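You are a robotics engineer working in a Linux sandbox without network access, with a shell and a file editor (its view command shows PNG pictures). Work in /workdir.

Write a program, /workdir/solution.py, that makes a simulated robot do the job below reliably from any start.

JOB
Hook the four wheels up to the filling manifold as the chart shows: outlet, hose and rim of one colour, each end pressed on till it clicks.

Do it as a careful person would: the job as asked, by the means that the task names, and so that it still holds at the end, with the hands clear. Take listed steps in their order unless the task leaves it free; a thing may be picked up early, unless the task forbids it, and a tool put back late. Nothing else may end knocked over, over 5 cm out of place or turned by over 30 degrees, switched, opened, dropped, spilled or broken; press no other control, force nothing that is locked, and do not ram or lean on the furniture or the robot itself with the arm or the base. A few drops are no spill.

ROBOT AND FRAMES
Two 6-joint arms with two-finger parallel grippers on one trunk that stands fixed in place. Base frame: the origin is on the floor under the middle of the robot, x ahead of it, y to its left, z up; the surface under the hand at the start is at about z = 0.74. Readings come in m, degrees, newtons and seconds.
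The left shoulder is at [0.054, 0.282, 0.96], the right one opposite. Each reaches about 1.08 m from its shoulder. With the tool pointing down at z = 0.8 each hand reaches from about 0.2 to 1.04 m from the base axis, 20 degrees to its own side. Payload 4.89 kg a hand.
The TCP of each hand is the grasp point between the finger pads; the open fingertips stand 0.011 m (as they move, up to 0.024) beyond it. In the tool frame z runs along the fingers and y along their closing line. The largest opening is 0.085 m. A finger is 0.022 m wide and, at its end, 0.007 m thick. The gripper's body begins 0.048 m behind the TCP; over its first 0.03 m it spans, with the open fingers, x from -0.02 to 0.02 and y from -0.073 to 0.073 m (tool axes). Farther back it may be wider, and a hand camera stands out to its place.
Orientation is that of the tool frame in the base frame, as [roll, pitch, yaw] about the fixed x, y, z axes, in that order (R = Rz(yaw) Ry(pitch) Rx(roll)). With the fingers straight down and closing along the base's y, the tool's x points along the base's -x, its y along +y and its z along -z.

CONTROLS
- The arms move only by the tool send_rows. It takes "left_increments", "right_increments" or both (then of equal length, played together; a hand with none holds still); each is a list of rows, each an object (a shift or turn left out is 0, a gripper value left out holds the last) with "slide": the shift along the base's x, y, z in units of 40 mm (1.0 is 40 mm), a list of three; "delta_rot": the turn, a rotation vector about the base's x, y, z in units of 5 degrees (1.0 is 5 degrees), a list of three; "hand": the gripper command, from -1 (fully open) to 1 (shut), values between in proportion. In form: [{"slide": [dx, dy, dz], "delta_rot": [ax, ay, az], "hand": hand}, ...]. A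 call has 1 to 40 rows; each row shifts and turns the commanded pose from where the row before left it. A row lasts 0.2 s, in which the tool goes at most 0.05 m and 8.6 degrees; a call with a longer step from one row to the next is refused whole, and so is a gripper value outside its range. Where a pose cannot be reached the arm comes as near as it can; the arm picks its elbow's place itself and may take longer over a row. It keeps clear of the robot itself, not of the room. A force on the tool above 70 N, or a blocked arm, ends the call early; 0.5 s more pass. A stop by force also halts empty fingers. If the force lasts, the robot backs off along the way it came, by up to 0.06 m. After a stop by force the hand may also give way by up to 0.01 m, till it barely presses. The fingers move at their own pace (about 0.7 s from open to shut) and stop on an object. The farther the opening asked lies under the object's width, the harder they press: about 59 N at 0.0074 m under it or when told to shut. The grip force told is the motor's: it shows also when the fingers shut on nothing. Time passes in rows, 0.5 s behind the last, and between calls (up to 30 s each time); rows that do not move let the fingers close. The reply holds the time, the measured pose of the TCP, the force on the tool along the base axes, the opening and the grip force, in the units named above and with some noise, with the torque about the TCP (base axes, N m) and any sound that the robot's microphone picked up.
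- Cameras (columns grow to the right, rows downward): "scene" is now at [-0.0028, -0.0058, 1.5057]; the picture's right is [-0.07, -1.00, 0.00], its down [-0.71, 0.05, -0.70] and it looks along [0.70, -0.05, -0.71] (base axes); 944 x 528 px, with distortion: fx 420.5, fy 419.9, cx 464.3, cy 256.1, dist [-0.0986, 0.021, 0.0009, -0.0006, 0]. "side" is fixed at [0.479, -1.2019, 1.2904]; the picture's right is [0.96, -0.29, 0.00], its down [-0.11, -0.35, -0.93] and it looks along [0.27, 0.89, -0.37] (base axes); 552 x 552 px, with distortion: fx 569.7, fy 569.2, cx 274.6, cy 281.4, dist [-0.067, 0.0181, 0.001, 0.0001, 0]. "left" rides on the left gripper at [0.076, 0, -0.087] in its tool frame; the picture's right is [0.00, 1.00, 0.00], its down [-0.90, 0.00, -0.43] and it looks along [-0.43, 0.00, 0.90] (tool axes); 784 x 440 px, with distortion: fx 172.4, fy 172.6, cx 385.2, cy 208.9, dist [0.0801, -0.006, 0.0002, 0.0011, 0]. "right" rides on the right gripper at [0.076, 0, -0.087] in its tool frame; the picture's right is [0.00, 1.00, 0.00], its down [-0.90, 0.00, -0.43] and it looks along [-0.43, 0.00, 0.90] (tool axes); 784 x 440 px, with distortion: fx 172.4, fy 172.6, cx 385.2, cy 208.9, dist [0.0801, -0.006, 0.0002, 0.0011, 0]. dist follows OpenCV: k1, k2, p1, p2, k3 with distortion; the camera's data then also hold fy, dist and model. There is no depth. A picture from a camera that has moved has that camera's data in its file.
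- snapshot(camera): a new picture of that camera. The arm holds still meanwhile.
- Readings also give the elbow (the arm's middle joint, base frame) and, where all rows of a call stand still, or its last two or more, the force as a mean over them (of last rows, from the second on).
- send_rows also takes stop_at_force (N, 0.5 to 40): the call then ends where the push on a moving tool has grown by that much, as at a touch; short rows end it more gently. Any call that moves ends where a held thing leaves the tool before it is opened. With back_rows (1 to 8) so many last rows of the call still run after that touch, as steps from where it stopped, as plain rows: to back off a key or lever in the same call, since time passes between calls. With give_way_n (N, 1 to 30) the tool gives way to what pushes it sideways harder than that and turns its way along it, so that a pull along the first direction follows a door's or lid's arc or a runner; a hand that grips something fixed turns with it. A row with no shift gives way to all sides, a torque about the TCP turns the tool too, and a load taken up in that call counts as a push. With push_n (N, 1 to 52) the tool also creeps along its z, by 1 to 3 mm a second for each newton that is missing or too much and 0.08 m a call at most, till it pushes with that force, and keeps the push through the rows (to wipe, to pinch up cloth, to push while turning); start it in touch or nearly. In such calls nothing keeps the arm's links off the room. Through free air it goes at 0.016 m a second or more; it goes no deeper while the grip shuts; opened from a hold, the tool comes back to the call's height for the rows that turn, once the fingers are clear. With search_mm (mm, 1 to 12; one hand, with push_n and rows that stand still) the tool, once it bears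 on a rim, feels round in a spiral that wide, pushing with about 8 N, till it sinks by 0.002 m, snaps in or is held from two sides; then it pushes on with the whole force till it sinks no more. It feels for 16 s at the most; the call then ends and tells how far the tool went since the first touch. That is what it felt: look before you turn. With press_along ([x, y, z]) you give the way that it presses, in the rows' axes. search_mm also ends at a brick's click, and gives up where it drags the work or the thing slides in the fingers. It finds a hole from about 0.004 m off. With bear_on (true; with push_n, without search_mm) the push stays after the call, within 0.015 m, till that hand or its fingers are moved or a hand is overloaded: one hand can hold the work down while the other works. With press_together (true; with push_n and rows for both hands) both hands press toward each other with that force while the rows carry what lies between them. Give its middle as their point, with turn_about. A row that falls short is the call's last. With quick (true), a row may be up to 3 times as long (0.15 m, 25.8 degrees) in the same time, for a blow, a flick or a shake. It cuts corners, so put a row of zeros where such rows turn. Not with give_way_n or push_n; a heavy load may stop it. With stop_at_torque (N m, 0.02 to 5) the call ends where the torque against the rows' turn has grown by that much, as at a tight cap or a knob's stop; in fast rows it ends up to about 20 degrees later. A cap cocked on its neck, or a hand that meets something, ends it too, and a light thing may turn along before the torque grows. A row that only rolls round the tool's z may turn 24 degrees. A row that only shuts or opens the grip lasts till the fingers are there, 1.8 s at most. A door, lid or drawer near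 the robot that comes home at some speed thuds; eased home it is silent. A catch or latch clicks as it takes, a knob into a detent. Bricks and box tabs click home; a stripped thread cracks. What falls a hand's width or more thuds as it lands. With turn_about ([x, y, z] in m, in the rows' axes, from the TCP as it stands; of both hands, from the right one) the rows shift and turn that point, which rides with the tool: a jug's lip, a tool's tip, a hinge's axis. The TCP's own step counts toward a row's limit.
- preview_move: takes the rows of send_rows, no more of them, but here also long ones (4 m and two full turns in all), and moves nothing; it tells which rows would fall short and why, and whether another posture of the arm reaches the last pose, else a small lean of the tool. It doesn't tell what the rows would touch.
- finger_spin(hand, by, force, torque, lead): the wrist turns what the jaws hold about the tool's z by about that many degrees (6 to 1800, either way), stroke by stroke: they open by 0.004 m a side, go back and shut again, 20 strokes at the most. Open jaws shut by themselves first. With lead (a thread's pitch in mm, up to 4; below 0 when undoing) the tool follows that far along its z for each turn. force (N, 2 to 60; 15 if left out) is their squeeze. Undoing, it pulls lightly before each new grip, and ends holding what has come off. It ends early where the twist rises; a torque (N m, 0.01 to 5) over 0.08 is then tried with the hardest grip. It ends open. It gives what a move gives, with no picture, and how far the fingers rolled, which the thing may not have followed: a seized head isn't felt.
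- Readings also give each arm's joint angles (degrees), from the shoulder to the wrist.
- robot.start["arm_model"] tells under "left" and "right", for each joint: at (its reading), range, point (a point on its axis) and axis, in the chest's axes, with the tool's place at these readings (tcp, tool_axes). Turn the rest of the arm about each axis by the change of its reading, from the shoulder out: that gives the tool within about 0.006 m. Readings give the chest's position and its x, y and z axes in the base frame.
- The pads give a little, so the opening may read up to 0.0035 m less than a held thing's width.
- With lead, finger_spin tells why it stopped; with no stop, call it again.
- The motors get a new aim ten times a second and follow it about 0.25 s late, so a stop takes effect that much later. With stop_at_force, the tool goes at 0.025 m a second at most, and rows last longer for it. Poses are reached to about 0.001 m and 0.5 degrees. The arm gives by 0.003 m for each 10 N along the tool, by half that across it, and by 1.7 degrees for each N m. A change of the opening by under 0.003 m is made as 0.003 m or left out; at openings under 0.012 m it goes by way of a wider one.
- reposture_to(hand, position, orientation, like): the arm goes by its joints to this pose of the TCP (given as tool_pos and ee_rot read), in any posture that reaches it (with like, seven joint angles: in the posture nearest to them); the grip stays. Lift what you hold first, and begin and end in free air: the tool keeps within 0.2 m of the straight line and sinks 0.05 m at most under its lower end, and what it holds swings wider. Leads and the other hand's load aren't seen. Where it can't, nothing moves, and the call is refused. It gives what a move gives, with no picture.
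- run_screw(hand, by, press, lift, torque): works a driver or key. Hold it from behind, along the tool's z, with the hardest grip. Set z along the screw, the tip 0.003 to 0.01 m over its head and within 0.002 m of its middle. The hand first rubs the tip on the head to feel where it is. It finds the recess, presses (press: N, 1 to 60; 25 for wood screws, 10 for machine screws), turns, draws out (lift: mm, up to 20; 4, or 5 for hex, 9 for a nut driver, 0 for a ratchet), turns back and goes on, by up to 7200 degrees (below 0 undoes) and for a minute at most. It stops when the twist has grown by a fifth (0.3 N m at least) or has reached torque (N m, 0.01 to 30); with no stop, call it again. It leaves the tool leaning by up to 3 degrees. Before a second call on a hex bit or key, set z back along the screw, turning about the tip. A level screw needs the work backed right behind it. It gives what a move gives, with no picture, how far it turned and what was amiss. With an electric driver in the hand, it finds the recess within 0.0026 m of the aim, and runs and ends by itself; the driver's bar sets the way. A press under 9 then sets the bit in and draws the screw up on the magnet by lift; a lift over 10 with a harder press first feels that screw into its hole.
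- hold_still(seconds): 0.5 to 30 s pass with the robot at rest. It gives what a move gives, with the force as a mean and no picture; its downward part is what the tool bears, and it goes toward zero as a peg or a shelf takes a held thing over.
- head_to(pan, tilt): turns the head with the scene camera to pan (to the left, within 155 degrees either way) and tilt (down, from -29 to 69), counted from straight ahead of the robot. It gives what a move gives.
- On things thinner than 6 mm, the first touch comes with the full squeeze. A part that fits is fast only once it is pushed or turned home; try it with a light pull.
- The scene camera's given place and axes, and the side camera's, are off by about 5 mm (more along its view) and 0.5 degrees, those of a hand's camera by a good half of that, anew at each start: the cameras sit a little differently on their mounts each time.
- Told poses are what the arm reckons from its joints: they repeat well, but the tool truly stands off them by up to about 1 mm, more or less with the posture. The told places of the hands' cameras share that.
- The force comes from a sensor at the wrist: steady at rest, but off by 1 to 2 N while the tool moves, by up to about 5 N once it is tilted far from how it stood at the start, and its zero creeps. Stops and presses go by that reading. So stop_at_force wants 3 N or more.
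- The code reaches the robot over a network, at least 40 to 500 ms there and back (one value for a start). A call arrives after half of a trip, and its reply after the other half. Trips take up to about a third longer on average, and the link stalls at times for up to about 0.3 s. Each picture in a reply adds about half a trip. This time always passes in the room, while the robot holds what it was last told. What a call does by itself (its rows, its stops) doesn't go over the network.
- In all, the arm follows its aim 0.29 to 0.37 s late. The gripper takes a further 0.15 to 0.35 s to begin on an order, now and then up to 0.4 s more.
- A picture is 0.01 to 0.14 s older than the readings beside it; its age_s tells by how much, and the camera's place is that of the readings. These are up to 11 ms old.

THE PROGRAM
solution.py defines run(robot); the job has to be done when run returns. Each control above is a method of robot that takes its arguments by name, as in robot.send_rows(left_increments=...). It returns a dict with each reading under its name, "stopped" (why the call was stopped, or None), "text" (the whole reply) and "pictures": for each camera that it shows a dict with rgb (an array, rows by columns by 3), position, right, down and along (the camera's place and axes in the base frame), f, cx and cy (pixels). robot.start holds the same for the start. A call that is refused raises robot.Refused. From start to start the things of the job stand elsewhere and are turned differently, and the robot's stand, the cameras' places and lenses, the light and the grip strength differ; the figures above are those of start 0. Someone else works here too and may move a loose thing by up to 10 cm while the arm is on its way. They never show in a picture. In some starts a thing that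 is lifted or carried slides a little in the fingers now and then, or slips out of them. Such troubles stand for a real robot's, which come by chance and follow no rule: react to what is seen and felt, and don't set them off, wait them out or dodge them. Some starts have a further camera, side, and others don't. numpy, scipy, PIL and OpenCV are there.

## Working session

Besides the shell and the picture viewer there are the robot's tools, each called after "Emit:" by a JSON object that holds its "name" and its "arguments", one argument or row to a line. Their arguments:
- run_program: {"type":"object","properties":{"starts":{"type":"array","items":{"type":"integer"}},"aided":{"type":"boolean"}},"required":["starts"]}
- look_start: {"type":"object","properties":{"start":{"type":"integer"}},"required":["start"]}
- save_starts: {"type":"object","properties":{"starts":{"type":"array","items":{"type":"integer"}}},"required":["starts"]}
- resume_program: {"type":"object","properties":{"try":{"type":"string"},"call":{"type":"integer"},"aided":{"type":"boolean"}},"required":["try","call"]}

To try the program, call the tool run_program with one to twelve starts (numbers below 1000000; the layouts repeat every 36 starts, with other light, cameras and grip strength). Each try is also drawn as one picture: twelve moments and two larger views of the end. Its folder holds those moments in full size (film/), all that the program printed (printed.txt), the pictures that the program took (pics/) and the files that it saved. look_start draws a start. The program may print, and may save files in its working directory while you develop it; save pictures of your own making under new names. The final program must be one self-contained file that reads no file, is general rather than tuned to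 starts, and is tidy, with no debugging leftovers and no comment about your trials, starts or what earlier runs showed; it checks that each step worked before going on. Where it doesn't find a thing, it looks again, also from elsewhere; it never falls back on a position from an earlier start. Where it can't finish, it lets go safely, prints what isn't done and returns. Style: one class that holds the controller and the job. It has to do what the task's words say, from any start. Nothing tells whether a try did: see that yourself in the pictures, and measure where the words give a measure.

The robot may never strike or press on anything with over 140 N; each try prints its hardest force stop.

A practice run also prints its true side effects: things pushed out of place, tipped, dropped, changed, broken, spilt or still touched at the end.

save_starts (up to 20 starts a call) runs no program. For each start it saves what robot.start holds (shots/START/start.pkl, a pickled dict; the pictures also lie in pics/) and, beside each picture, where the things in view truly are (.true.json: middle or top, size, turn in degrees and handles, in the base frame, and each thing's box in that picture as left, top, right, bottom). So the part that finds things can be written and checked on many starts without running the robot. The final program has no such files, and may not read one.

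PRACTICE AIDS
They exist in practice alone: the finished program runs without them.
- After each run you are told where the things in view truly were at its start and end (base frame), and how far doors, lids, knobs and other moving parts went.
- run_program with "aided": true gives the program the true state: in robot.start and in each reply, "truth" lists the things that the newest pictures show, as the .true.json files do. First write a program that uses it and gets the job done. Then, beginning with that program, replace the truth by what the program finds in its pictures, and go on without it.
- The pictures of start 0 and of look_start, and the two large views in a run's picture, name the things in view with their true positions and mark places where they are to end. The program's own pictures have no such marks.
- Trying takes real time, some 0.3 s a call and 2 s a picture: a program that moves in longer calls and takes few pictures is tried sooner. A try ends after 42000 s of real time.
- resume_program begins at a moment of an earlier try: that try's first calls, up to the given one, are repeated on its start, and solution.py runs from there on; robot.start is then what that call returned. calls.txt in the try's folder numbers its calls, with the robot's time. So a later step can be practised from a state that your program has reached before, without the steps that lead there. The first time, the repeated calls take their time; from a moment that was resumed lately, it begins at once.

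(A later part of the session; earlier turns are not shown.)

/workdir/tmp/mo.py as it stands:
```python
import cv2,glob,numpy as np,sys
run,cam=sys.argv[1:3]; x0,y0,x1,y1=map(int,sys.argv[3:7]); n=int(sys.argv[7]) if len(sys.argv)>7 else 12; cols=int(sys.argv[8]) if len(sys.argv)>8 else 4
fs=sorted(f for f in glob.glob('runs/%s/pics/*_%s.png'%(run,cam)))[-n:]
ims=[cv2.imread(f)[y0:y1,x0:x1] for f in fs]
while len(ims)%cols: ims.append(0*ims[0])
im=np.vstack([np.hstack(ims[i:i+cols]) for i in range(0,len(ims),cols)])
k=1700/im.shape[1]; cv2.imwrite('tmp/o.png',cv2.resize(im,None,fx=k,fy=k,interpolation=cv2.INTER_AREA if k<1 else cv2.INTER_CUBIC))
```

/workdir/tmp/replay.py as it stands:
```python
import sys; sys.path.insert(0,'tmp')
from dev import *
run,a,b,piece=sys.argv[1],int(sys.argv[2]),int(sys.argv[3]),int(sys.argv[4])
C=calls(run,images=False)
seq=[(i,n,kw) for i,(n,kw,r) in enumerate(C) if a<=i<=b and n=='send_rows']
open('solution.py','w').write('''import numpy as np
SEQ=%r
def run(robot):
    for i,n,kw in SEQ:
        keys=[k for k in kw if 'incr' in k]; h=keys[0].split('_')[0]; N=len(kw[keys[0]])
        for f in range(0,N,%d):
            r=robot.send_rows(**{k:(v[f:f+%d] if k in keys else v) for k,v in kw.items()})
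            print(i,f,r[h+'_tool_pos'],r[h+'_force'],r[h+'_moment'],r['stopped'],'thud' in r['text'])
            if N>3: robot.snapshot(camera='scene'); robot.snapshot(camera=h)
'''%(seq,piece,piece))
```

```bash
cd /workdir && cat src/b_vision.py src/c_find.py src/d_arm.py
```

```text
# ---------------------------------------------------------------- pictures

def lens_of(picture):
    return Record(f=picture["f"], fy=picture.get("fy", picture["f"]), cx=picture["cx"], cy=picture["cy"],
                  dist=np.array(picture.get("dist", np.zeros(5)), float))


def pixels_of(lens, local):
    """Pixels of points given in a camera's own axes; points outside its field land far off."""
    depth = np.maximum(local[..., 2], 1e-4)
    x, y = local[..., 0] / depth, local[..., 1] / depth
    r2 = x * x + y * y
    k1, k2, p1, p2, k3 = lens.dist
    gain = 1 + r2 * (k1 + r2 * (k2 + r2 * k3))
    uv = np.stack([lens.f * (x * gain + 2 * p1 * x * y + p2 * (r2 + 2 * x * x)) + lens.cx,
                   lens.fy * (y * gain + p1 * (r2 + 2 * y * y) + 2 * p2 * x * y) + lens.cy], -1)
    wide = r2 > 8
    uv[wide] = np.stack([x[wide], y[wide]], -1) / np.sqrt(r2[wide])[:, None] * 700 + (lens.cx, lens.cy)
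    return uv


def project(view, points):
    return pixels_of(view.lens, (np.atleast_2d(points) - view.place) @ view.axes.T)


def rays_of(view, uv):
    lens = view.lens
    matrix = np.array([[lens.f, 0, lens.cx], [0, lens.fy, lens.cy], [0, 0, 1]])
    flat = cv2.undistortPointsIter(np.asarray(uv, float).reshape(-1, 1, 2), matrix, lens.dist, None, None,
                                   (3, 30, 1e-8)).reshape(-1, 2)
    return np.column_stack([flat, np.ones(len(flat))]) @ view.axes


def sample(image, uv):
    """The image between its pixels; zero outside."""
    flat = uv.reshape(-1, 2)
    return map_coordinates(image, [flat[:, 1], flat[:, 0]], order=1).reshape(uv.shape[:-1])


def outline_mask(shape, outlines, grow=0):
    """The pixels inside the convex hulls of some sets of image points."""
    mask = np.zeros(shape, np.uint8)
    for uv in outlines:
        cv2.fillConvexPoly(mask, cv2.convexHull(np.round(uv * 8).astype(np.int32)), 1, shift=3)
    return cv2.dilate(mask, np.ones((2 * grow + 1, 2 * grow + 1), np.uint8)).astype(bool)


def paint_maps(rgb, gain):
    """How much of each paint every pixel shows, and its brightness, after balancing the grey and the exposure."""
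    rgb = rgb.astype(np.float32)
    some = rgb[::4, ::4].reshape(-1, 3)
    grey = some[(some.max(1) < 245) & (some.min(1) > 60) & (np.ptp(some, axis=1) < 0.25 * some.max(1))]
    if len(grey) > 100:
        rgb /= np.median(grey / grey.mean(1, keepdims=True), 0)
    red, green, blue = np.moveaxis(gain * rgb, 2, 0)
    value = gain * rgb.max(2)
    u, v = (red - (green + blue) / 2) / (value + 15), 0.866 * (green - blue) / (value + 15)
    maps = {}
    for colour, (hue, slope, chroma) in PAINT.items():
        pure = np.array(cv2.cvtColor(np.float32([[[hue, 1, 1]]]), cv2.COLOR_HSV2RGB)[0, 0], float)
        cos, sin = unit([pure[0] - (pure[1] + pure[2]) / 2, 0.866 * (pure[1] - pure[2])])
        along, off = u * cos + v * sin, v * cos - u * sin
        share = np.clip((along - 0.07) / (0.88 * chroma - 0.07), 0, 1) * np.clip((value - 20) / 45, 0, 1)
        maps[colour] = (share * np.exp(-(off / (0.025 + slope * np.abs(along))) ** 4)).astype(np.float32)
    return maps, value / 255


def camera_mount(pictures):
    """Where a hand camera truly sits (place and axes in the tool frame), from the open gripper's outline.

    The record also holds the camera's lens and the gain that brings its pictures to the usual brightness.
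    """
    lens = lens_of(pictures[0])
    greys = [picture["rgb"].max(2) / 255.0 for picture in pictures]
    gain = float(USUAL_GREY / np.median([grey[:len(grey) // 2] for grey in greys]))
    along = np.linspace(0, 1, 7)[None, :, None]
    half = GRIPPER_EDGES[:, None, 0] * (1 - along) + GRIPPER_EDGES[:, None, 1] * along
    edges = np.concatenate([half, half[:, ::-1] * (1, -1, 1)])

    def mount(x):
        axes = Rotation.from_rotvec(x[:3]).as_matrix() @ CAMERA_AXES
        return Record(place=CAMERA_PLACE + x[3:6], axes=axes, lens=lens, gain=gain)

    run = np.gradient(project(mount(np.zeros(6)), edges), axis=1)
    normal = np.stack([run[..., 1], -run[..., 0]], -1) / np.linalg.norm(run, axis=-1, keepdims=True)
    bright = cv2.GaussianBlur(np.minimum(np.max(greys, 0), 0.45), (0, 0), 2)
    places = 0.0015 * np.array(list(product(range(-9, 10), range(-9, 10), range(-14, 15))))
    outlines = project(mount(np.zeros(6)), edges - places[:, None, None])
    contrast = (sample(bright, outlines + 3 * normal) - sample(bright, outlines - 3 * normal)).mean((1, 2))
    x = np.r_[0, 0, 0, places[contrast.argmax()], 0.5]
    for reach in (8, 5, 3):
        steps = np.arange(-reach, reach + 0.1, 0.25)
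        start = project(mount(x), edges)
        lines = start[..., None, :] + steps[:, None] * normal[..., None, :]
        rise = np.array([gaussian_filter1d(sample(grey, lines), 3, order=1, mode="nearest") for grey in greys])
        weight = np.clip(rise.max(-1) / 0.025 - 0.3, 0, 1)
        peak = np.clip(rise - 0.6 * rise.max(-1, keepdims=True), 0, None) + 1e-12
        peak *= np.abs(steps - steps[rise.argmax(-1)][..., None]) < 2
        found = peak @ steps / peak.sum(-1)

        def misfit(x):
            """The last parameter is how far blur moves all edges outward."""
            off = ((project(mount(x), edges) - start) * normal).sum(-1) + x[6] - found
            return np.r_[(weight * off).ravel() / np.sqrt(len(greys)), x[:3] / 0.001, x[3:6] / 0.02, x[6]]

        x = least_squares(misfit, x, loss="soft_l1", f_scale=reach / 8, x_scale=[0.003] * 6 + [1]).x
    return mount(x)


def tool_rotation(picture):
    return np.array([picture["right"], picture["down"], picture["along"]], float).T @ CAMERA_AXES


def make_view(picture, mount, told_place, opening):
    """A hand camera's picture with its true pose, its paint maps and what the gripper leaves open."""
    rotation = tool_rotation(picture)
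    position = picture["position"] - rotation @ told_place
    view = Record(lens=mount.lens, place=position + rotation @ mount.place, axes=mount.axes @ rotation.T,
                  tool=(position, rotation))
    view.paint, view.value = paint_maps(picture["rgb"], mount.gain)
    blocks = [project(mount, block_points(block, 0.02)) for block in gripper_blocks(opening)[:-2]]
    view.open = (~outline_mask(view.value.shape, blocks, 1)).astype(np.float32)
    view.open[:2] = view.open[-2:] = view.open[:, :2] = view.open[:, -2:] = 0
    return view


def patch_around(view, points, images, weight):
    """The pixels around some points of a view: where they are, what the images show there, their weights."""
    uv = project(view, points)
    size = np.ptp(uv, axis=0).max()
    if size > 400:
        return None
    inside = outline_mask(weight.shape, [uv], int(3 + 0.08 * size)) & (weight > 0)
    stride = 1 + int(np.sqrt(inside.sum() / 2500))
    rows, columns = np.nonzero(inside[::stride, ::stride])
    rows, columns = rows * stride, columns * stride
    if len(rows) < 40:
        return None
    shown = np.column_stack([image[rows, columns] for image in images])
    return Record(view=view, uv=np.column_stack([columns, rows]).astype(np.float32), weight=weight[rows, columns],
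                  shown=shown, ground=np.zeros_like(shown), blur=1.6 + 0.7 * stride)


def paint_over(patch, solids):
    """What a patch would show of convex solids, each (points, values), the farthest drawn first."""
    drawn = patch.ground
    for points, values in sorted(solids, key=lambda solid: -np.linalg.norm(solid[0].mean(0) - patch.view.place)):
        hull = cv2.convexHull(project(patch.view, points).astype(np.float32))[:, 0].astype(float)
        run = np.roll(hull, -1, 0) - hull
        normal = np.column_stack([run[:, 1], -run[:, 0]]) / (np.linalg.norm(run, axis=1)[:, None] + 1e-9)
        outside = (normal @ patch.uv.T - (normal * hull).sum(1)[:, None]).max(0)
        cover = np.clip(0.5 - outside / patch.blur, 0, 1)[:, None]
        drawn = drawn + cover * (np.asarray(values) - drawn)
    return drawn


def misfit_of(solids, patches):
    """The share, 0 to 1, of what is drawn or shown in which solids and patches differ, in all but the worst patches."""
    shares = []
    for patch in patches:
        drawn = paint_over(patch, solids)
        wrong = (np.clip(np.abs(drawn - patch.shown) - 0.2, 0, 0.6) / 0.6).max(1) @ patch.weight
        total = (np.maximum(drawn, patch.shown) - patch.ground).max(1) @ patch.weight
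        shares.append((wrong + 5) / (total + 5))
    return np.mean(sorted(shares)[:len(shares) - len(shares) // 3])


def fit_solids(solids_at, patches, spread, rounds=12):
    """Fits solids to patches. Gives the parameters (zero at first, likely within spread) and the misfit."""
    spread = np.asarray(spread, float)

    def residuals(x):
        solids = solids_at(x)
        parts = [((paint_over(patch, solids) - patch.shown) * patch.weight[:, None]).ravel() for patch in patches]
        return np.concatenate(parts + [0.5 * x / spread])

    x, steps = np.zeros(len(spread)), np.where(spread < 0.01, 0.0002, 0.01)
    for _ in range(rounds):
        now = residuals(x)
        slopes = np.column_stack([residuals(x + step) - now for step in np.diag(steps)])
        trust = 1 / np.sqrt(1 + (now / 0.4) ** 2)
        trust[-len(x):] = 1
        move = np.linalg.solve(slopes.T @ (slopes * trust[:, None]), -slopes.T @ (now * trust))
        x = x + steps * move / max(1, np.abs(move).max() / 15)
        if np.abs(move).max() < 0.3:
            break
    return x, misfit_of(solids_at(x), patches)


# ---------------------------------------------------------------- finding the work

def seen_at(views, images, points):
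    """The mean of one image for each view at some points, over the views that show them."""
    total, count = 0, 0.2
    for view, image in zip(views, images):
        uv = project(view, points)
        weight = sample(view.open, uv)
        total, count = total + weight * sample(image, uv), count + weight
    return total / count


def table_grid(z, step):
    x, y = np.meshgrid(np.arange(0.45, 1.25, step), np.arange(-0.8, 0.8, step), indexing="ij")
    return np.stack([x, y, np.full_like(x, z)], -1)


def ring_mean(image, step, inner, outer):
    span = np.arange(-int(outer / step), int(outer / step) + 1) * step
    distance = np.hypot(*np.meshgrid(span, span))
    ring = ((distance >= inner) & (distance <= outer)).astype(float)
    return cv2.filter2D(image, -1, ring / ring.sum())


def darkness(view, colour):
    return np.clip((0.42 - view.value) / 0.2, 0, 1) * (1 - view.paint[colour])


def find_wheel(views, colour):
    """The middle of the rim of this colour: a painted disc inside a dark tyre."""
    step = 0.003
    grid = table_grid(RIM_TOP, step)
    paint = seen_at(views, [view.paint[colour] for view in views], grid)
    dark = seen_at(views, [darkness(view, colour) for view in views], grid)
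    score = ring_mean(paint, step, 0.04, RIM_RADIUS) * ring_mean(dark, step, RIM_RADIUS + 0.001, 0.075)
    if score.max() < 0.16:
        return None
    best = grid[np.unravel_index(score.argmax(), score.shape)]
    weight = np.clip(score - 0.9 * score.max(), 0, None) * (np.linalg.norm(grid - best, axis=-1) < 0.02)
    return np.tensordot(weight, grid, 2) / weight.sum()


def rim_mask(view, wheel, radius, grow=0):
    return outline_mask(view.value.shape, [project(view, cone(wheel, UP, 0, 0, radius))], grow)


def find_valve(views, colour, wheel):
    """The top of a wheel's valve, from its black stem against the rim."""
    dark = [darkness(view, colour) for view in views]
    inside = [view.open * rim_mask(view, wheel, RIM_RADIUS - 0.004) for view in views]
    places = np.array([wheel + radius * level(angle) for angle in range(0, 360, 3)
                       for radius in VALVE_OFFSET + np.array([-0.003, 0, 0.003])])
    stems = places[:, None] + np.linspace(-0.015, 0.022, 8)[:, None] * UP
    score = seen_at(views, [image * mask for image, mask in zip(dark, inside)], stems).mean(1)
    start = at_height(places[score.argmax()], VALVE_TOP)

    def solids(x):
        top = start + (x[0], x[1], 0)
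        return [(cone(top, DOWN, 0.011, STEM_LENGTH, 0.005, 0.0062), [1])]

    stem = solids((0, 0))[0][0]
    patches = [patch_around(view, stem, [image], mask) for view, image, mask in zip(views, dark, inside)]
    patches = [patch for patch in patches if patch]
    if len(patches) < 2:
        return None
    x, misfit = fit_solids(solids, patches, [0.004, 0.004])
    return start + (x[0], x[1], 0) if misfit < 0.88 else None


def outlet_solids(top):
    """An outlet's brass mouth and nut and its painted sleeve, with their values as (paint, brass)."""
    return [(cone(top, DOWN, 0, 0.002, 0.0085), (0, 1)), (cone(top, DOWN, 0.002, 0.016, 0.012), (1, 0)),
            (cone(top, DOWN, 0.016, 0.028, 0.0095), (0, 1))]


def find_manifold(views, wheels):
    """The middle and the direction of the row of outlets, and the top of the outlet of each colour."""
    step = 0.003
    grid = table_grid(OUTLET_TOP - 0.008, step)
    maps = []
    for colour in PAINT:
        paint = seen_at(views, [view.paint[colour] for view in views], grid)
        paint[np.linalg.norm(grid - wheels[colour], axis=-1) < TYRE_RADIUS] = 0
        maps.append(ring_mean(paint, step, 0.008, 0.013) - ring_mean(paint, step, 0.02, 0.028))
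    slots = (np.arange(4) - 1.5) * OUTLET_PITCH
    best = Record(score=0.8)
    for yaw in range(0, 180, 2):
        shifted = [[np.roll(image, -np.round(slot * level(yaw)[:2] / step).astype(int), (0, 1)) for image in maps]
                   for slot in slots]
        cell = np.unravel_index(np.sum([np.max(slot, 0) for slot in shifted], 0).argmax(), maps[0].shape)
        for order in permutations(range(4)):
            score = sum(shifted[slot][colour][cell] for colour, slot in enumerate(order))
            if score > best.score:
                best = Record(score=score, middle=at_height(grid[cell], OUTLET_TOP), yaw=yaw, slots=slots[list(order)])
    if best.score <= 0.8:
        return None

    def tops(x):
        return best.middle + (x[0], x[1], 0) + best.slots[:, None] * level(best.yaw + np.degrees(x[2]))

    def solids(x):
        channel = dict(zip(PAINT, np.eye(4)))
        return [(points, paint * channel[colour] + brass * channel["yellow"])
                for colour, top in zip(PAINT, tops(x)) for points, (paint, brass) in outlet_solids(top)]

    outlines = [np.vstack([points for points, _ in outlet_solids(top)]) for top in tops(np.zeros(3))]
    patches = [patch_around(view, outline, view.paint.values(), view.open) for view in views for outline in outlines]
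    x, _ = fit_solids(solids, [patch for patch in patches if patch], [0.004, 0.004, 0.06])
    along = level(best.yaw + np.degrees(x[2]))
    return Record(middle=tops(x).mean(0), along=along, front=np.cross(UP, along), outlets=dict(zip(PAINT, tops(x))))


# ---------------------------------------------------------------- the arms

def leaning(azimuth, lean):
    """The tool pointing down with its camera looking toward an azimuth, leaning that way by some degrees."""
    return turn(UP, azimuth) @ turn((0, 1, 0), -lean) @ np.diag([-1.0, 1.0, -1.0])


def posture(hand, position, rotation):
    """The arm at a pose: its wrist angles, the middles of its wrist joints and the reach it has to spare."""
    side, z = SIDE[hand], rotation[:, 2]
    last = position - 0.2418 * z
    from_base = last - (0.06, 0.42 * side, 0.96)
    heading = azimuth_of(from_base) + side * np.degrees(np.arcsin(min(0.134 / np.hypot(*from_base[:2]), 1)))
    ahead, left = level(heading), level(heading + 90)
    link = unit(np.cross(z, left))
    middle = last - 0.1 * link
    span = np.hypot((from_base - 0.1 * link) @ ahead, middle[2] - 0.96)
    angles = np.degrees([np.radians(heading), np.arctan2(link[2], link @ ahead), np.arcsin(z @ left),
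                         np.arctan2(np.cross(link, rotation[:, 0]) @ z, -link @ rotation[:, 0])])
    return Record(angles=angles, joints=np.array([last, middle, middle + 0.127 * side * left]), spare=0.817 - span)


def wrist_rotation(angles):
    """The tool's rotation at the wrist angles that posture gives."""
    heading, pitch, sway, roll = angles
    return (Rotation.from_euler("ZYX", [heading, -pitch, sway], degrees=True).as_matrix()
            @ turn(UP, roll) @ np.diag([-1.0, 1.0, -1.0]))


def reachable(hand, position, rotation, spare=0.012):
    arm = posture(hand, position, rotation)
    _, pitch, sway, roll = arm.angles
    return arm.spare > spare and abs(pitch) < 95 and -72 < sway * SIDE[hand] < 51 and abs(roll) < 168


def within_reach(hand, pose):
    """The pose, drawn in toward the shoulder as far as the arm's reach asks."""
    position, rotation = pose
    inward = unit(np.array([0.06, 0.42 * SIDE[hand], position[2]]) - position)
    for _ in range(60):
        if posture(hand, position, rotation).spare > 0.014:
            break
        position = position + 0.01 * inward
    return position, rotation


def between(hand, start, end, step):
    """Poses from one to another, a row apart, with the wrist's joints turning evenly."""
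    first, last = posture(hand, *start).angles, posture(hand, *end).angles
    count = 1 + int(max(np.linalg.norm(end[0] - start[0]) / step, np.abs(last - first).sum() / ROW_TURN))
    return [(start[0] + (end[0] - start[0]) * part, wrist_rotation(first + (last - first) * part))
            for part in np.arange(1, count + 1) / count]


def path_through(hand, poses, step):
    """Poses a row apart that lead through some given ones."""
    return poses[:1] + [pose for start, end in zip(poses, poses[1:]) for pose in between(hand, start, end, step)]


def nearest(poses, pose):
    """The index of the one among some poses that is most like a given one."""
    return np.argmin([np.linalg.norm(position - pose[0]) + 0.05 * np.linalg.norm(rotation - pose[1])
                      for position, rotation in poses])


def rows_through(poses):
    return [{"slide": ((p1 - p0) / 0.04).tolist(),
             "delta_rot": (Rotation.from_matrix(r1 @ r0.T).as_rotvec(degrees=True) / 5).tolist()}
            for (p0, r0), (p1, r1) in zip(poses, poses[1:])]


def grip_value(opening):
    return float(np.interp(opening, [0, 0.0195, 0.0405, OPEN], [1, 0.55, 0.05, -1]))
```

```bash
cd /workdir && cat src/c_find2.py
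```

```text
def clearance(scene, points):
    """How far points lie outside the wheels, the valves, the manifold and the hose ends that are on."""
    def outside(sideways, top):
        above = points[..., 2] - top
        return np.hypot(np.maximum(sideways, 0), np.maximum(above, 0)) + np.minimum(np.maximum(sideways, above), 0)

    def post(place, radius, top):
        return outside(np.hypot(points[..., 0] - place[0], points[..., 1] - place[1]) - radius, top)

    manifold = scene.manifold
    along = np.abs((points - manifold.middle) @ manifold.along)
    before = (points - manifold.middle) @ manifold.front
    gaps = [outside(np.maximum(along - 0.102, np.abs(before) - 0.018), TABLE + 0.04),
            outside(np.maximum(along - 0.117, np.abs(before) - 0.026), TABLE + 0.007),
            outside(np.maximum(along - 0.008, np.abs(before + 0.033) - 0.033), TABLE + 0.032)]
    for colour in PAINT:
        gaps += [post(scene.wheels[colour], TYRE_RADIUS, TYRE_TOP),
                 post(scene.sockets[colour, "chuck"], 0.0065, VALVE_TOP),
                 post(scene.sockets[colour, "plug"], 0.012, OUTLET_TOP)]
    for colour, kind in scene.on:
        gaps.append(post(scene.sockets[colour, kind], 0.0105, FITTING[kind].seated + 0.035))
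    return np.min(gaps, 0)


def other_end(kind):
    return "chuck" if kind == "plug" else "plug"


def seated_middle(scene, colour, kind):
    return at_height(scene.sockets[colour, kind], FITTING[kind].seated)


def hose_pixels(view, scene, colour):
    """Where a view can show a hose of this colour: not where fixed things have the same colour."""
    fixed = [cone(scene.wheels[colour], UP, 0, 0, RIM_RADIUS + 0.003)]
    fixed += [cone(top, DOWN, 0, 0.03, 0.013) for (paint, kind), top in scene.sockets.items()
              if kind == "plug" and colour in (paint, "yellow")]
    if colour == "yellow":
        fixed.append(cone(at_height(scene.manifold.middle, TABLE + 0.022), scene.manifold.front, -0.016, -0.036, 0.011))
    return view.open * ~outline_mask(view.value.shape, [project(view, points) for points in fixed], 1)


def brass_of_others(scene):
    """The brass collars of the chucks found so far, which pass for yellow paint."""
    return ([fit.middle + 0.017 * fit.axis for fit in scene.ends.values() if fit.kind == "chuck"]
            + [scene.sockets[end] for end in scene.on if end[0] != "yellow" and end[1] == "chuck"])


def trace_hose(views, scene, colour):
    """Points where the views agree on this colour, and how thick the painted thing is at each."""
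    masks = [hose_pixels(view, scene, colour) for view in views]
    paints = [view.paint[colour] * mask for view, mask in zip(views, masks)]
    radii = [cv2.distanceTransform((paint > 0.5).astype(np.uint8), cv2.DIST_L2, 5) for paint in paints]
    near = [cv2.GaussianBlur(paint, (0, 0), 1.0) for paint in paints]
    heights = TABLE + np.arange(0.004, 0.31, 0.002)
    points, thickness = [np.zeros((0, 3))], [np.zeros(0)]
    for view, radius in zip(views, radii):
        ridge = (radius > 0) & (radius >= cv2.dilate(radius, np.ones((3, 3), np.uint8)) - 0.5)
        rows, columns = np.nonzero(ridge)
        _, some = np.unique(rows // 3 * 1000 + columns // 3, return_index=True)
        if not len(some):
            continue
        rays = rays_of(view, np.column_stack([columns[some], rows[some]]))
        rays = rays[rays[:, 2] < -0.35 * np.linalg.norm(rays, axis=1)]
        line = view.place + rays[:, None] * ((heights - view.place[2]) / rays[:, 2:])[..., None]
        shown = seen = width = 0
        for other, mask, paint, size in zip(views, masks, near, radii):
            uv = project(other, line)
            depth = (line - other.place) @ other.axes[2]
            stretch = 1 + other.lens.dist[0] * np.minimum(((line - other.place) ** 2).sum(-1) / depth ** 2 - 1, 4)
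            hit = np.minimum(sample(paint, uv) / 0.8, 1)
            shown, seen = shown + hit, seen + sample(mask, uv)
            width = width + hit * (sample(size, uv) - 0.5) * depth / other.lens.f / stretch
        width = width / (shown + 1e-6)
        score = shown / (seen + 1) - 0.3 * (heights - TABLE) + 10 * np.minimum(width, 0.008)
        score[:, :4] += 0.08
        offset = line - scene.manifold.middle
        score[np.abs(offset @ scene.manifold.front + 0.04) > 0.35] = 0
        score[(np.abs(offset @ scene.manifold.along) > 0.65) | (clearance(scene, line) < -0.025)] = 0
        best = np.arange(len(line)), score.argmax(1)
        sure = (score[best] > 0.6) & (shown[best] > 1.7)
        points.append(line[best][sure])
        thickness.append(2 * width[best][sure])
    points, thickness = np.vstack(points), np.concatenate(thickness)
    dense = cKDTree(points).query_ball_point(points, 0.008, return_length=True) >= 4
    for place in brass_of_others(scene) if colour == "yellow" else ():
        dense &= np.linalg.norm(points - place, axis=1) > 0.012
    seats = [top for socket, top in scene.sockets.items() if socket in scene.on and socket[0] == colour]
    borne = np.any([points[:, 2] < TABLE + 0.13] + [np.linalg.norm(points - top, axis=1) < 0.26 for top in seats], 0)
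    return points[dense & borne], thickness[dense & borne]


def thinned(points):
    """One point for each small cell, without those that stand alone or in small specks."""
    if not len(points):
        return points
    points = points[np.unique(np.round(points / 0.005), axis=0, return_index=True)[1]]
    gaps = np.linalg.norm(points[:, None] - points, axis=-1)
    count, groups = connected_components(gaps < 0.015, directed=False)
    sizes = np.array([gaps[groups == group][:, groups == group].max() for group in range(count)])
    return points[(np.bincount(groups)[groups] >= 6) & (sizes[groups] > 0.024)]


def fitting_solids(colour, kind, middle, axis):
    """A hose end's parts, with their values as (its paint, brass)."""
    yellow = int(colour == "yellow")
    values = {"paint": (1, yellow), "brass": (0.7 * yellow, 0.7), "steel": (0, 0)}
    return [(cone(middle, axis, *sizes), values[material]) for *sizes, material in FITTING[kind].parts]


def fitting_patches(views, scene, colour, middle, axis=None):
    """The pixels around a hose end in each view, without those in which other things may hide it."""
    outline = middle + 0.03 * DIRECTIONS[::7] if axis is None else cone(middle, axis, -0.026, 0.028, 0.013)
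    patches = []
    for view in views:
        paints = [view.paint[colour], view.paint["yellow"]]
        patch = patch_around(view, outline, paints, hose_pixels(view, scene, colour))
        if patch:
            rays = rays_of(view, patch.uv)
            rays /= np.linalg.norm(rays, axis=1)[:, None]
            ranges = np.linalg.norm(middle - view.place) - np.arange(0.015, 0.1, 0.008)
            in_sight = clearance(scene, view.place + rays[:, None] * ranges[:, None]).min(1) > -0.001
            patch.weight = patch.weight * in_sight
            if colour != "yellow":
                patch.ground[:, 1] = patch.shown[:, 1]
            if patch.weight.mean() > 0.3:
                patches.append(patch)
    return patches


def rest_height(kind, axis):
    """How high the middle of a hose end lies when the end touches the table."""
    return TABLE + max(radius * np.hypot(*axis[:2]) - along * axis[2]
                       for *ends, radius, _ in FITTING[kind].parts[2:] for along in ends)


def fit_fitting(patches, colour, kind, middle, axis, spread=(0.006, 0.006, 0.006, 0.5, 0.5),
                toward=None, resting=False):
    """The pose of a hose end near a guess, free or resting on the table.

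    The spread is along it, up (or toward a given side), sideways, and for its turns up and sideways.
    """
    up, sideways = across(axis) if toward is None else frame(axis, toward).T[:2]

    def pose(x):
        place, way = middle + x[:3] @ [axis, up, sideways], unit(axis + x[3:] @ [up, sideways])
        return at_height(place, rest_height(kind, way)) if resting else place, way

    x, misfit = fit_solids(lambda x: fitting_solids(colour, kind, *pose(x)), patches, spread)
    return Record(colour=colour, kind=kind, middle=pose(x)[0], axis=pose(x)[1], misfit=misfit)


def rested(patches, fit):
    """A hose end is taken to rest on the table, and to lie flat, where that fits about as well."""
    gap = fit.middle[2] - rest_height(fit.kind, fit.axis)
    if 0.002 < abs(gap) < 0.01:
        resting = fit_fitting(patches, fit.colour, fit.kind, fit.middle, fit.axis, resting=True)
        fit = resting if gap < 0 or resting.misfit < fit.misfit + 0.03 else fit
    if gap < 0.01 and abs(fit.axis[2]) < 0.35:
        flat = fit_fitting(patches, fit.colour, fit.kind, fit.middle, unit(fit.axis * (1, 1, 0)),
                           (0.004, 1e-6, 0.004, 1e-5, 0.3), resting=True)
        if flat.misfit < fit.misfit + (0.1 if fit.axis[2] > 0 else 0.02) or abs(fit.axis[2]) < 0.07:
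            return flat
    return fit


def best_fit(fits):
    return min(fits, key=lambda fit: fit.misfit)


def settled(patches, fit):
    """A hose end fitted anew after each view is allowed its own small error of aim."""
    solids = fitting_solids(fit.colour, fit.kind, fit.middle, fit.axis)
    for patch in patches:
        sight = fit.middle - patch.view.place
        aside = np.array(across(unit(sight)))
        x, _ = fit_solids(lambda x: [(points + x @ aside, values) for points, values in solids],
                          [patch], [0.001, 0.001], rounds=3)
        x = x / max(1, np.linalg.norm(x) / (0.006 * np.linalg.norm(sight)))
        patch.uv = patch.uv + project(patch.view, fit.middle) - project(patch.view, fit.middle + x @ aside)
    return fit_fitting(patches, fit.colour, fit.kind, fit.middle, fit.axis)


def likely_axes(views, scene, colour, middle):
    """Some directions in which a hose end about a place may point, from where paint shows behind it."""
    tails = middle + DIRECTIONS[:, None] * np.array([-0.05, -0.04, -0.033, -0.028, -0.008, 0.008, 0.03])[:, None]
    paint = seen_at(views, [view.paint[colour] * hose_pixels(view, scene, colour) for view in views], tails)
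    score = paint @ [0.4, 0.6, 0.8, 0.6, 0.5, 0.5, -0.5]
    score[middle[2] - 0.02 * np.abs(DIRECTIONS[:, 2]) < TABLE - 0.002] -= 1
    axes = []
    while len(axes) < 8:
        axes.append(DIRECTIONS[score.argmax()])
        score[DIRECTIONS @ axes[-1] > 0.9] = -9
    return axes


def fittings_near(views, scene, colour, middle, kinds):
    """The hose ends of some kinds that fit well about a place, whichever way they point."""
    views = sorted(views, key=lambda view: np.linalg.norm(view.place - middle))
    first, *axes = likely_axes(views, scene, colour, middle)
    around, fits = fitting_patches(views, scene, colour, middle)[:4], []
    for kind in kinds if len(around) > 1 else ():
        axes.sort(key=lambda axis: misfit_of(fitting_solids(colour, kind, middle, axis), around))
        rough = best_fit(fit_fitting(around, colour, kind, middle, axis) for axis in [first] + axes[:2])
        if (colour, kind) == ("yellow", "chuck"):
            rough = best_fit([rough, fit_fitting(around, colour, kind, rough.middle - 0.008 * rough.axis, rough.axis)])
        patches = fitting_patches(views, scene, colour, rough.middle, rough.axis)[:7]
        patches.sort(key=lambda patch: misfit_of(fitting_solids(colour, kind, rough.middle, rough.axis), [patch]))
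        if len(patches) > 1 and rough.misfit < GOOD_FIT + 0.2:
            clear = patches[:len(patches) - len(patches) // 4]
            fit = rested(clear, settled(clear, fit_fitting(clear, colour, kind, rough.middle, rough.axis)))
            fit.misfit = misfit_of(fitting_solids(colour, kind, fit.middle, fit.axis), patches)
            fits.append(fit)
    return [fit for fit in fits if fit.misfit < GOOD_FIT]


def find_fittings(views, scene, colour, points, thickness):
    """The loose ends of a hose, from the thick places among its points, the low ones first."""
    thick = (thickness > 0.0095) & (thickness < 0.026) & (clearance(scene, points) > -0.02)
    for socket, top in scene.sockets.items():
        thick &= np.linalg.norm(points - top - 0.015 * UP * (socket in scene.on), axis=1) > 0.02
    points = points[thick]
    weights = (thickness[thick] - 0.0085) ** 2 * np.where(points[:, 2] < TABLE + 0.035, 1, 0.05)
    kinds, fits, best = [kind for kind in FITTING if (colour, kind) not in scene.on], [], []
    for _ in range(8):
        if len(points) < 2 or sum(fit.misfit < GOOD_FIT - 0.1 for fit in best) == len(kinds):
            break
        near = np.linalg.norm(points[:, None] - points, axis=-1) < 0.012
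        group = near[(near @ weights).argmax()]
        middle = np.average(points[group], 0, weights[group])
        rest = np.linalg.norm(points - middle, axis=1) > 0.024
        points, weights = points[rest], weights[rest]
        fits += fittings_near(views, scene, colour, middle, kinds)
        pairs = [pair for pair in permutations(fits, 2)
                 if pair[0].kind != pair[1].kind and np.linalg.norm(pair[0].middle - pair[1].middle) > 0.018]
        best = min([[fit] for fit in fits] + pairs, default=[],
                   key=lambda choice: sum(fit.misfit - GOOD_FIT for fit in choice))
    return best


def refit(view, scene, fit):
    """A hose end fitted anew in one close view, keeping its depth and slope; None if it is gone or the other end."""
    toward = view.place - fit.middle if abs(fit.axis[2]) > 0.4 else None
    spread = (0.003, 0.0001, 0.003, 0.003, 0.1)
    for _ in range(2):
        patches = fitting_patches([view], scene, fit.colour, fit.middle, fit.axis)
        if not patches:
            return None
        fit = fit_fitting(patches, fit.colour, fit.kind, fit.middle, fit.axis, spread, toward)
    other = fitting_solids(fit.colour, other_end(fit.kind), fit.middle, fit.axis)
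    return fit if fit.misfit < min(GOOD_FIT + 0.1, misfit_of(other, patches) + 0.03) else None


def held_pose(view, fit, held):
    """Where a hose end has slid to between the fingers, in the tool frame; as it was taken if something hides it.

    Only a strip down its middle counts, since its flanks lie in the shade of the pads.
    """
    position, rotation = view.tool
    middle, axis = position + rotation @ held.middle, rotation @ held.axis

    def solids(slide):
        return fitting_solids(fit.colour, fit.kind, middle + slide * axis, axis)

    in_shade = [np.minimum(3.5 * view.paint[colour], 1) for colour in (fit.colour, "yellow")]
    strip = cone(middle, axis, -0.036, 0.026, 0.003)
    patch = patch_around(view, strip, in_shade, view.open * outline_mask(view.value.shape, [project(view, strip)]))
    if not patch:
        return held
    if fit.colour != "yellow":
        patch.ground[:, 1] = patch.shown[:, 1]
    rough = min(np.linspace(-0.012, 0.012, 13), key=lambda slide: misfit_of(solids(slide), [patch]))
    x, misfit = fit_solids(lambda x: solids(rough + x[0]), [patch], [0.003])
    return Record(middle=held.middle + (rough + x[0]) * held.axis, axis=held.axis) if misfit < 0.6 else held


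def is_bare(views, scene, colour, kind):
    """Whether the views show a socket without the coloured grip that would stand on it."""
    points, balance = seated_middle(scene, colour, kind) + np.array([[0], [0.005]]) * UP, 0
    for view in views:
        uv = project(view, points)
        paint = {name: np.minimum(2 * sample(image, uv), 1) for name, image in view.paint.items()}
        bare = np.maximum(1 - sum(paint.values()), 0)
        balance += np.mean(sample(hose_pixels(view, scene, colour), uv) * (bare - paint[colour]))
    return balance > 0.75
```

```bash
cd /workdir && cp solution.py tmp/solution_036.py && python tmp/replay.py runs/036_start156 19 24 10 && sed -i "s/if N>3: robot.snapshot(camera='scene'); robot.snapshot(camera=h)/robot.snapshot(camera='scene'); robot.snapshot(camera=h); robot.snapshot(camera='side')/" solution.py && tail -3 solution.py
```

```text
            r=robot.send_rows(**{k:(v[f:f+10] if k in keys else v) for k,v in kw.items()})
            print(i,f,r[h+'_tool_pos'],r[h+'_force'],r[h+'_moment'],r['stopped'],'thud' in r['text'])
            robot.snapshot(camera='scene'); robot.snapshot(camera=h); robot.snapshot(camera='side')
```

Emit:
{"name": "resume_program", "arguments": {
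  "try": "036_start156",
  "call": 18
}}

```text
start 156: the program ran to its end; ended at 157 s after 44 calls; force stops 0; side effects: none; picture: runs/037_start156/film.png
truly, at the start (base frame, m): red filling hose middle [0.806, -0.327, 0.764]; red hose plug middle [0.656, -0.202, 0.755], turned 24.0 degrees; red valve chuck middle [0.877, -0.226, 0.798], turned -153.0 degrees; green filling hose middle [0.676, -0.044, 0.744]; green hose plug middle [0.692, 0.205, 0.749], turned 173.0 degrees; green valve chuck middle [0.648, -0.284, 0.749], turned 138.0 degrees; yellow filling hose middle [0.723, 0.272, 0.745]; yellow hose plug middle [0.707, 0.45, 0.749], turned -168.0 degrees; yellow valve chuck middle [0.734, 0.101, 0.749], turned -172.0 degrees; blue filling hose middle [0.724, -0.157, 0.745]; blue hose plug middle [0.728, 0.022, 0.749], turned -173.0 degrees; blue valve chuck middle [0.717, -0.329, 0.749], turned -179.0 degrees; green-rimmed wheel middle [0.837, -0.268, 0.779], turned -90.0 degrees; red-rimmed wheel middle [0.845, 0.272, 0.779], turned -90.0 degrees
truly, at the end (base frame, m): red filling hose middle [0.647, -0.306, 0.748]; red hose plug middle [0.675, -0.063, 0.749], turned -9.0 degrees; red valve chuck middle [0.709, -0.527, 0.749], turned 37.0 degrees; green filling hose middle [0.67, -0.044, 0.744]; green hose plug middle [0.692, 0.204, 0.749], turned 176.0 degrees; green valve chuck middle [0.648, -0.284, 0.749], turned 171.0 degrees; yellow filling hose middle [0.723, 0.272, 0.745]; yellow hose plug middle [0.707, 0.45, 0.749], turned -168.0 degrees; yellow valve chuck middle [0.734, 0.101, 0.749], turned -172.0 degrees; blue filling hose middle [0.724, -0.157, 0.745]; blue hose plug middle [0.728, 0.022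, 0.749], turned -173.0 degrees; blue valve chuck middle [0.717, -0.329, 0.749], turned 178.0 degrees; green-rimmed wheel middle [0.837, -0.268, 0.779], turned -90.0 degrees; blue-rimmed wheel middle [0.95, -0.098, 0.779], turned -90.0 degrees; yellow-rimmed wheel middle [0.965, 0.09, 0.779], turned -94.0 degrees; red-rimmed wheel middle [0.845, 0.272, 0.779], turned -90.0 degrees
19 0 [0.7118, -0.2415, 1.0012] [0.3, -0.5, -0.6] [0.06, 0.04, -0.01] None False
19 10 [0.7726, -0.2389, 1.2212] [0.0, 0.0, -0.6] [0.01, 0.0, -0.02] None False
20 0 [0.7227, -0.4018, 1.2217] [0.4, 0.5, -0.9] [-0.03, 0.06, 0.01] None False
20 10 [0.6783, -0.5485, 1.2063] [-0.3, -0.3, -0.8] [0.07, -0.06, 0.01] None False
20 20 [0.6778, -0.462, 1.1142] [-0.1, 0.0, -0.3] [-0.01, -0.02, -0.01] None False
20 30 [0.6777, -0.3068, 1.0356] [-0.3, -1.0, -0.2] [0.14, -0.05, -0.01] None False
21 0 [0.6777, -0.2008, 0.8967] [0.3, -0.1, 0.1] [0.01, 0.04, 0.01] None False
21 10 [0.6775, -0.114, 0.8108] [0.0, -0.5, -0.1] [0.04, -0.01, 0.0] None False
22 0 [0.6787, -0.1138, 0.7711] [0.1, -0.2, 1.7] [0.01, -0.01, 0.01] None False
23 0 [0.6785, -0.1139, 0.7704] [0.1, 0.6, 0.7] [-0.01, 0.02, 0.0] None False
24 0 [0.679, -0.114, 0.8104] [0.0, -0.1, -0.7] [0.03, 0.0, -0.02] None False
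```

```bash
cd /workdir && python tmp/mo.py 037_start156 side 0 60 552 552 11 4 && cp tmp/o.png tmp/a.png && python tmp/mo.py 037_start156 scene 380 60 900 460 11 4
```

```text
(no output)
```

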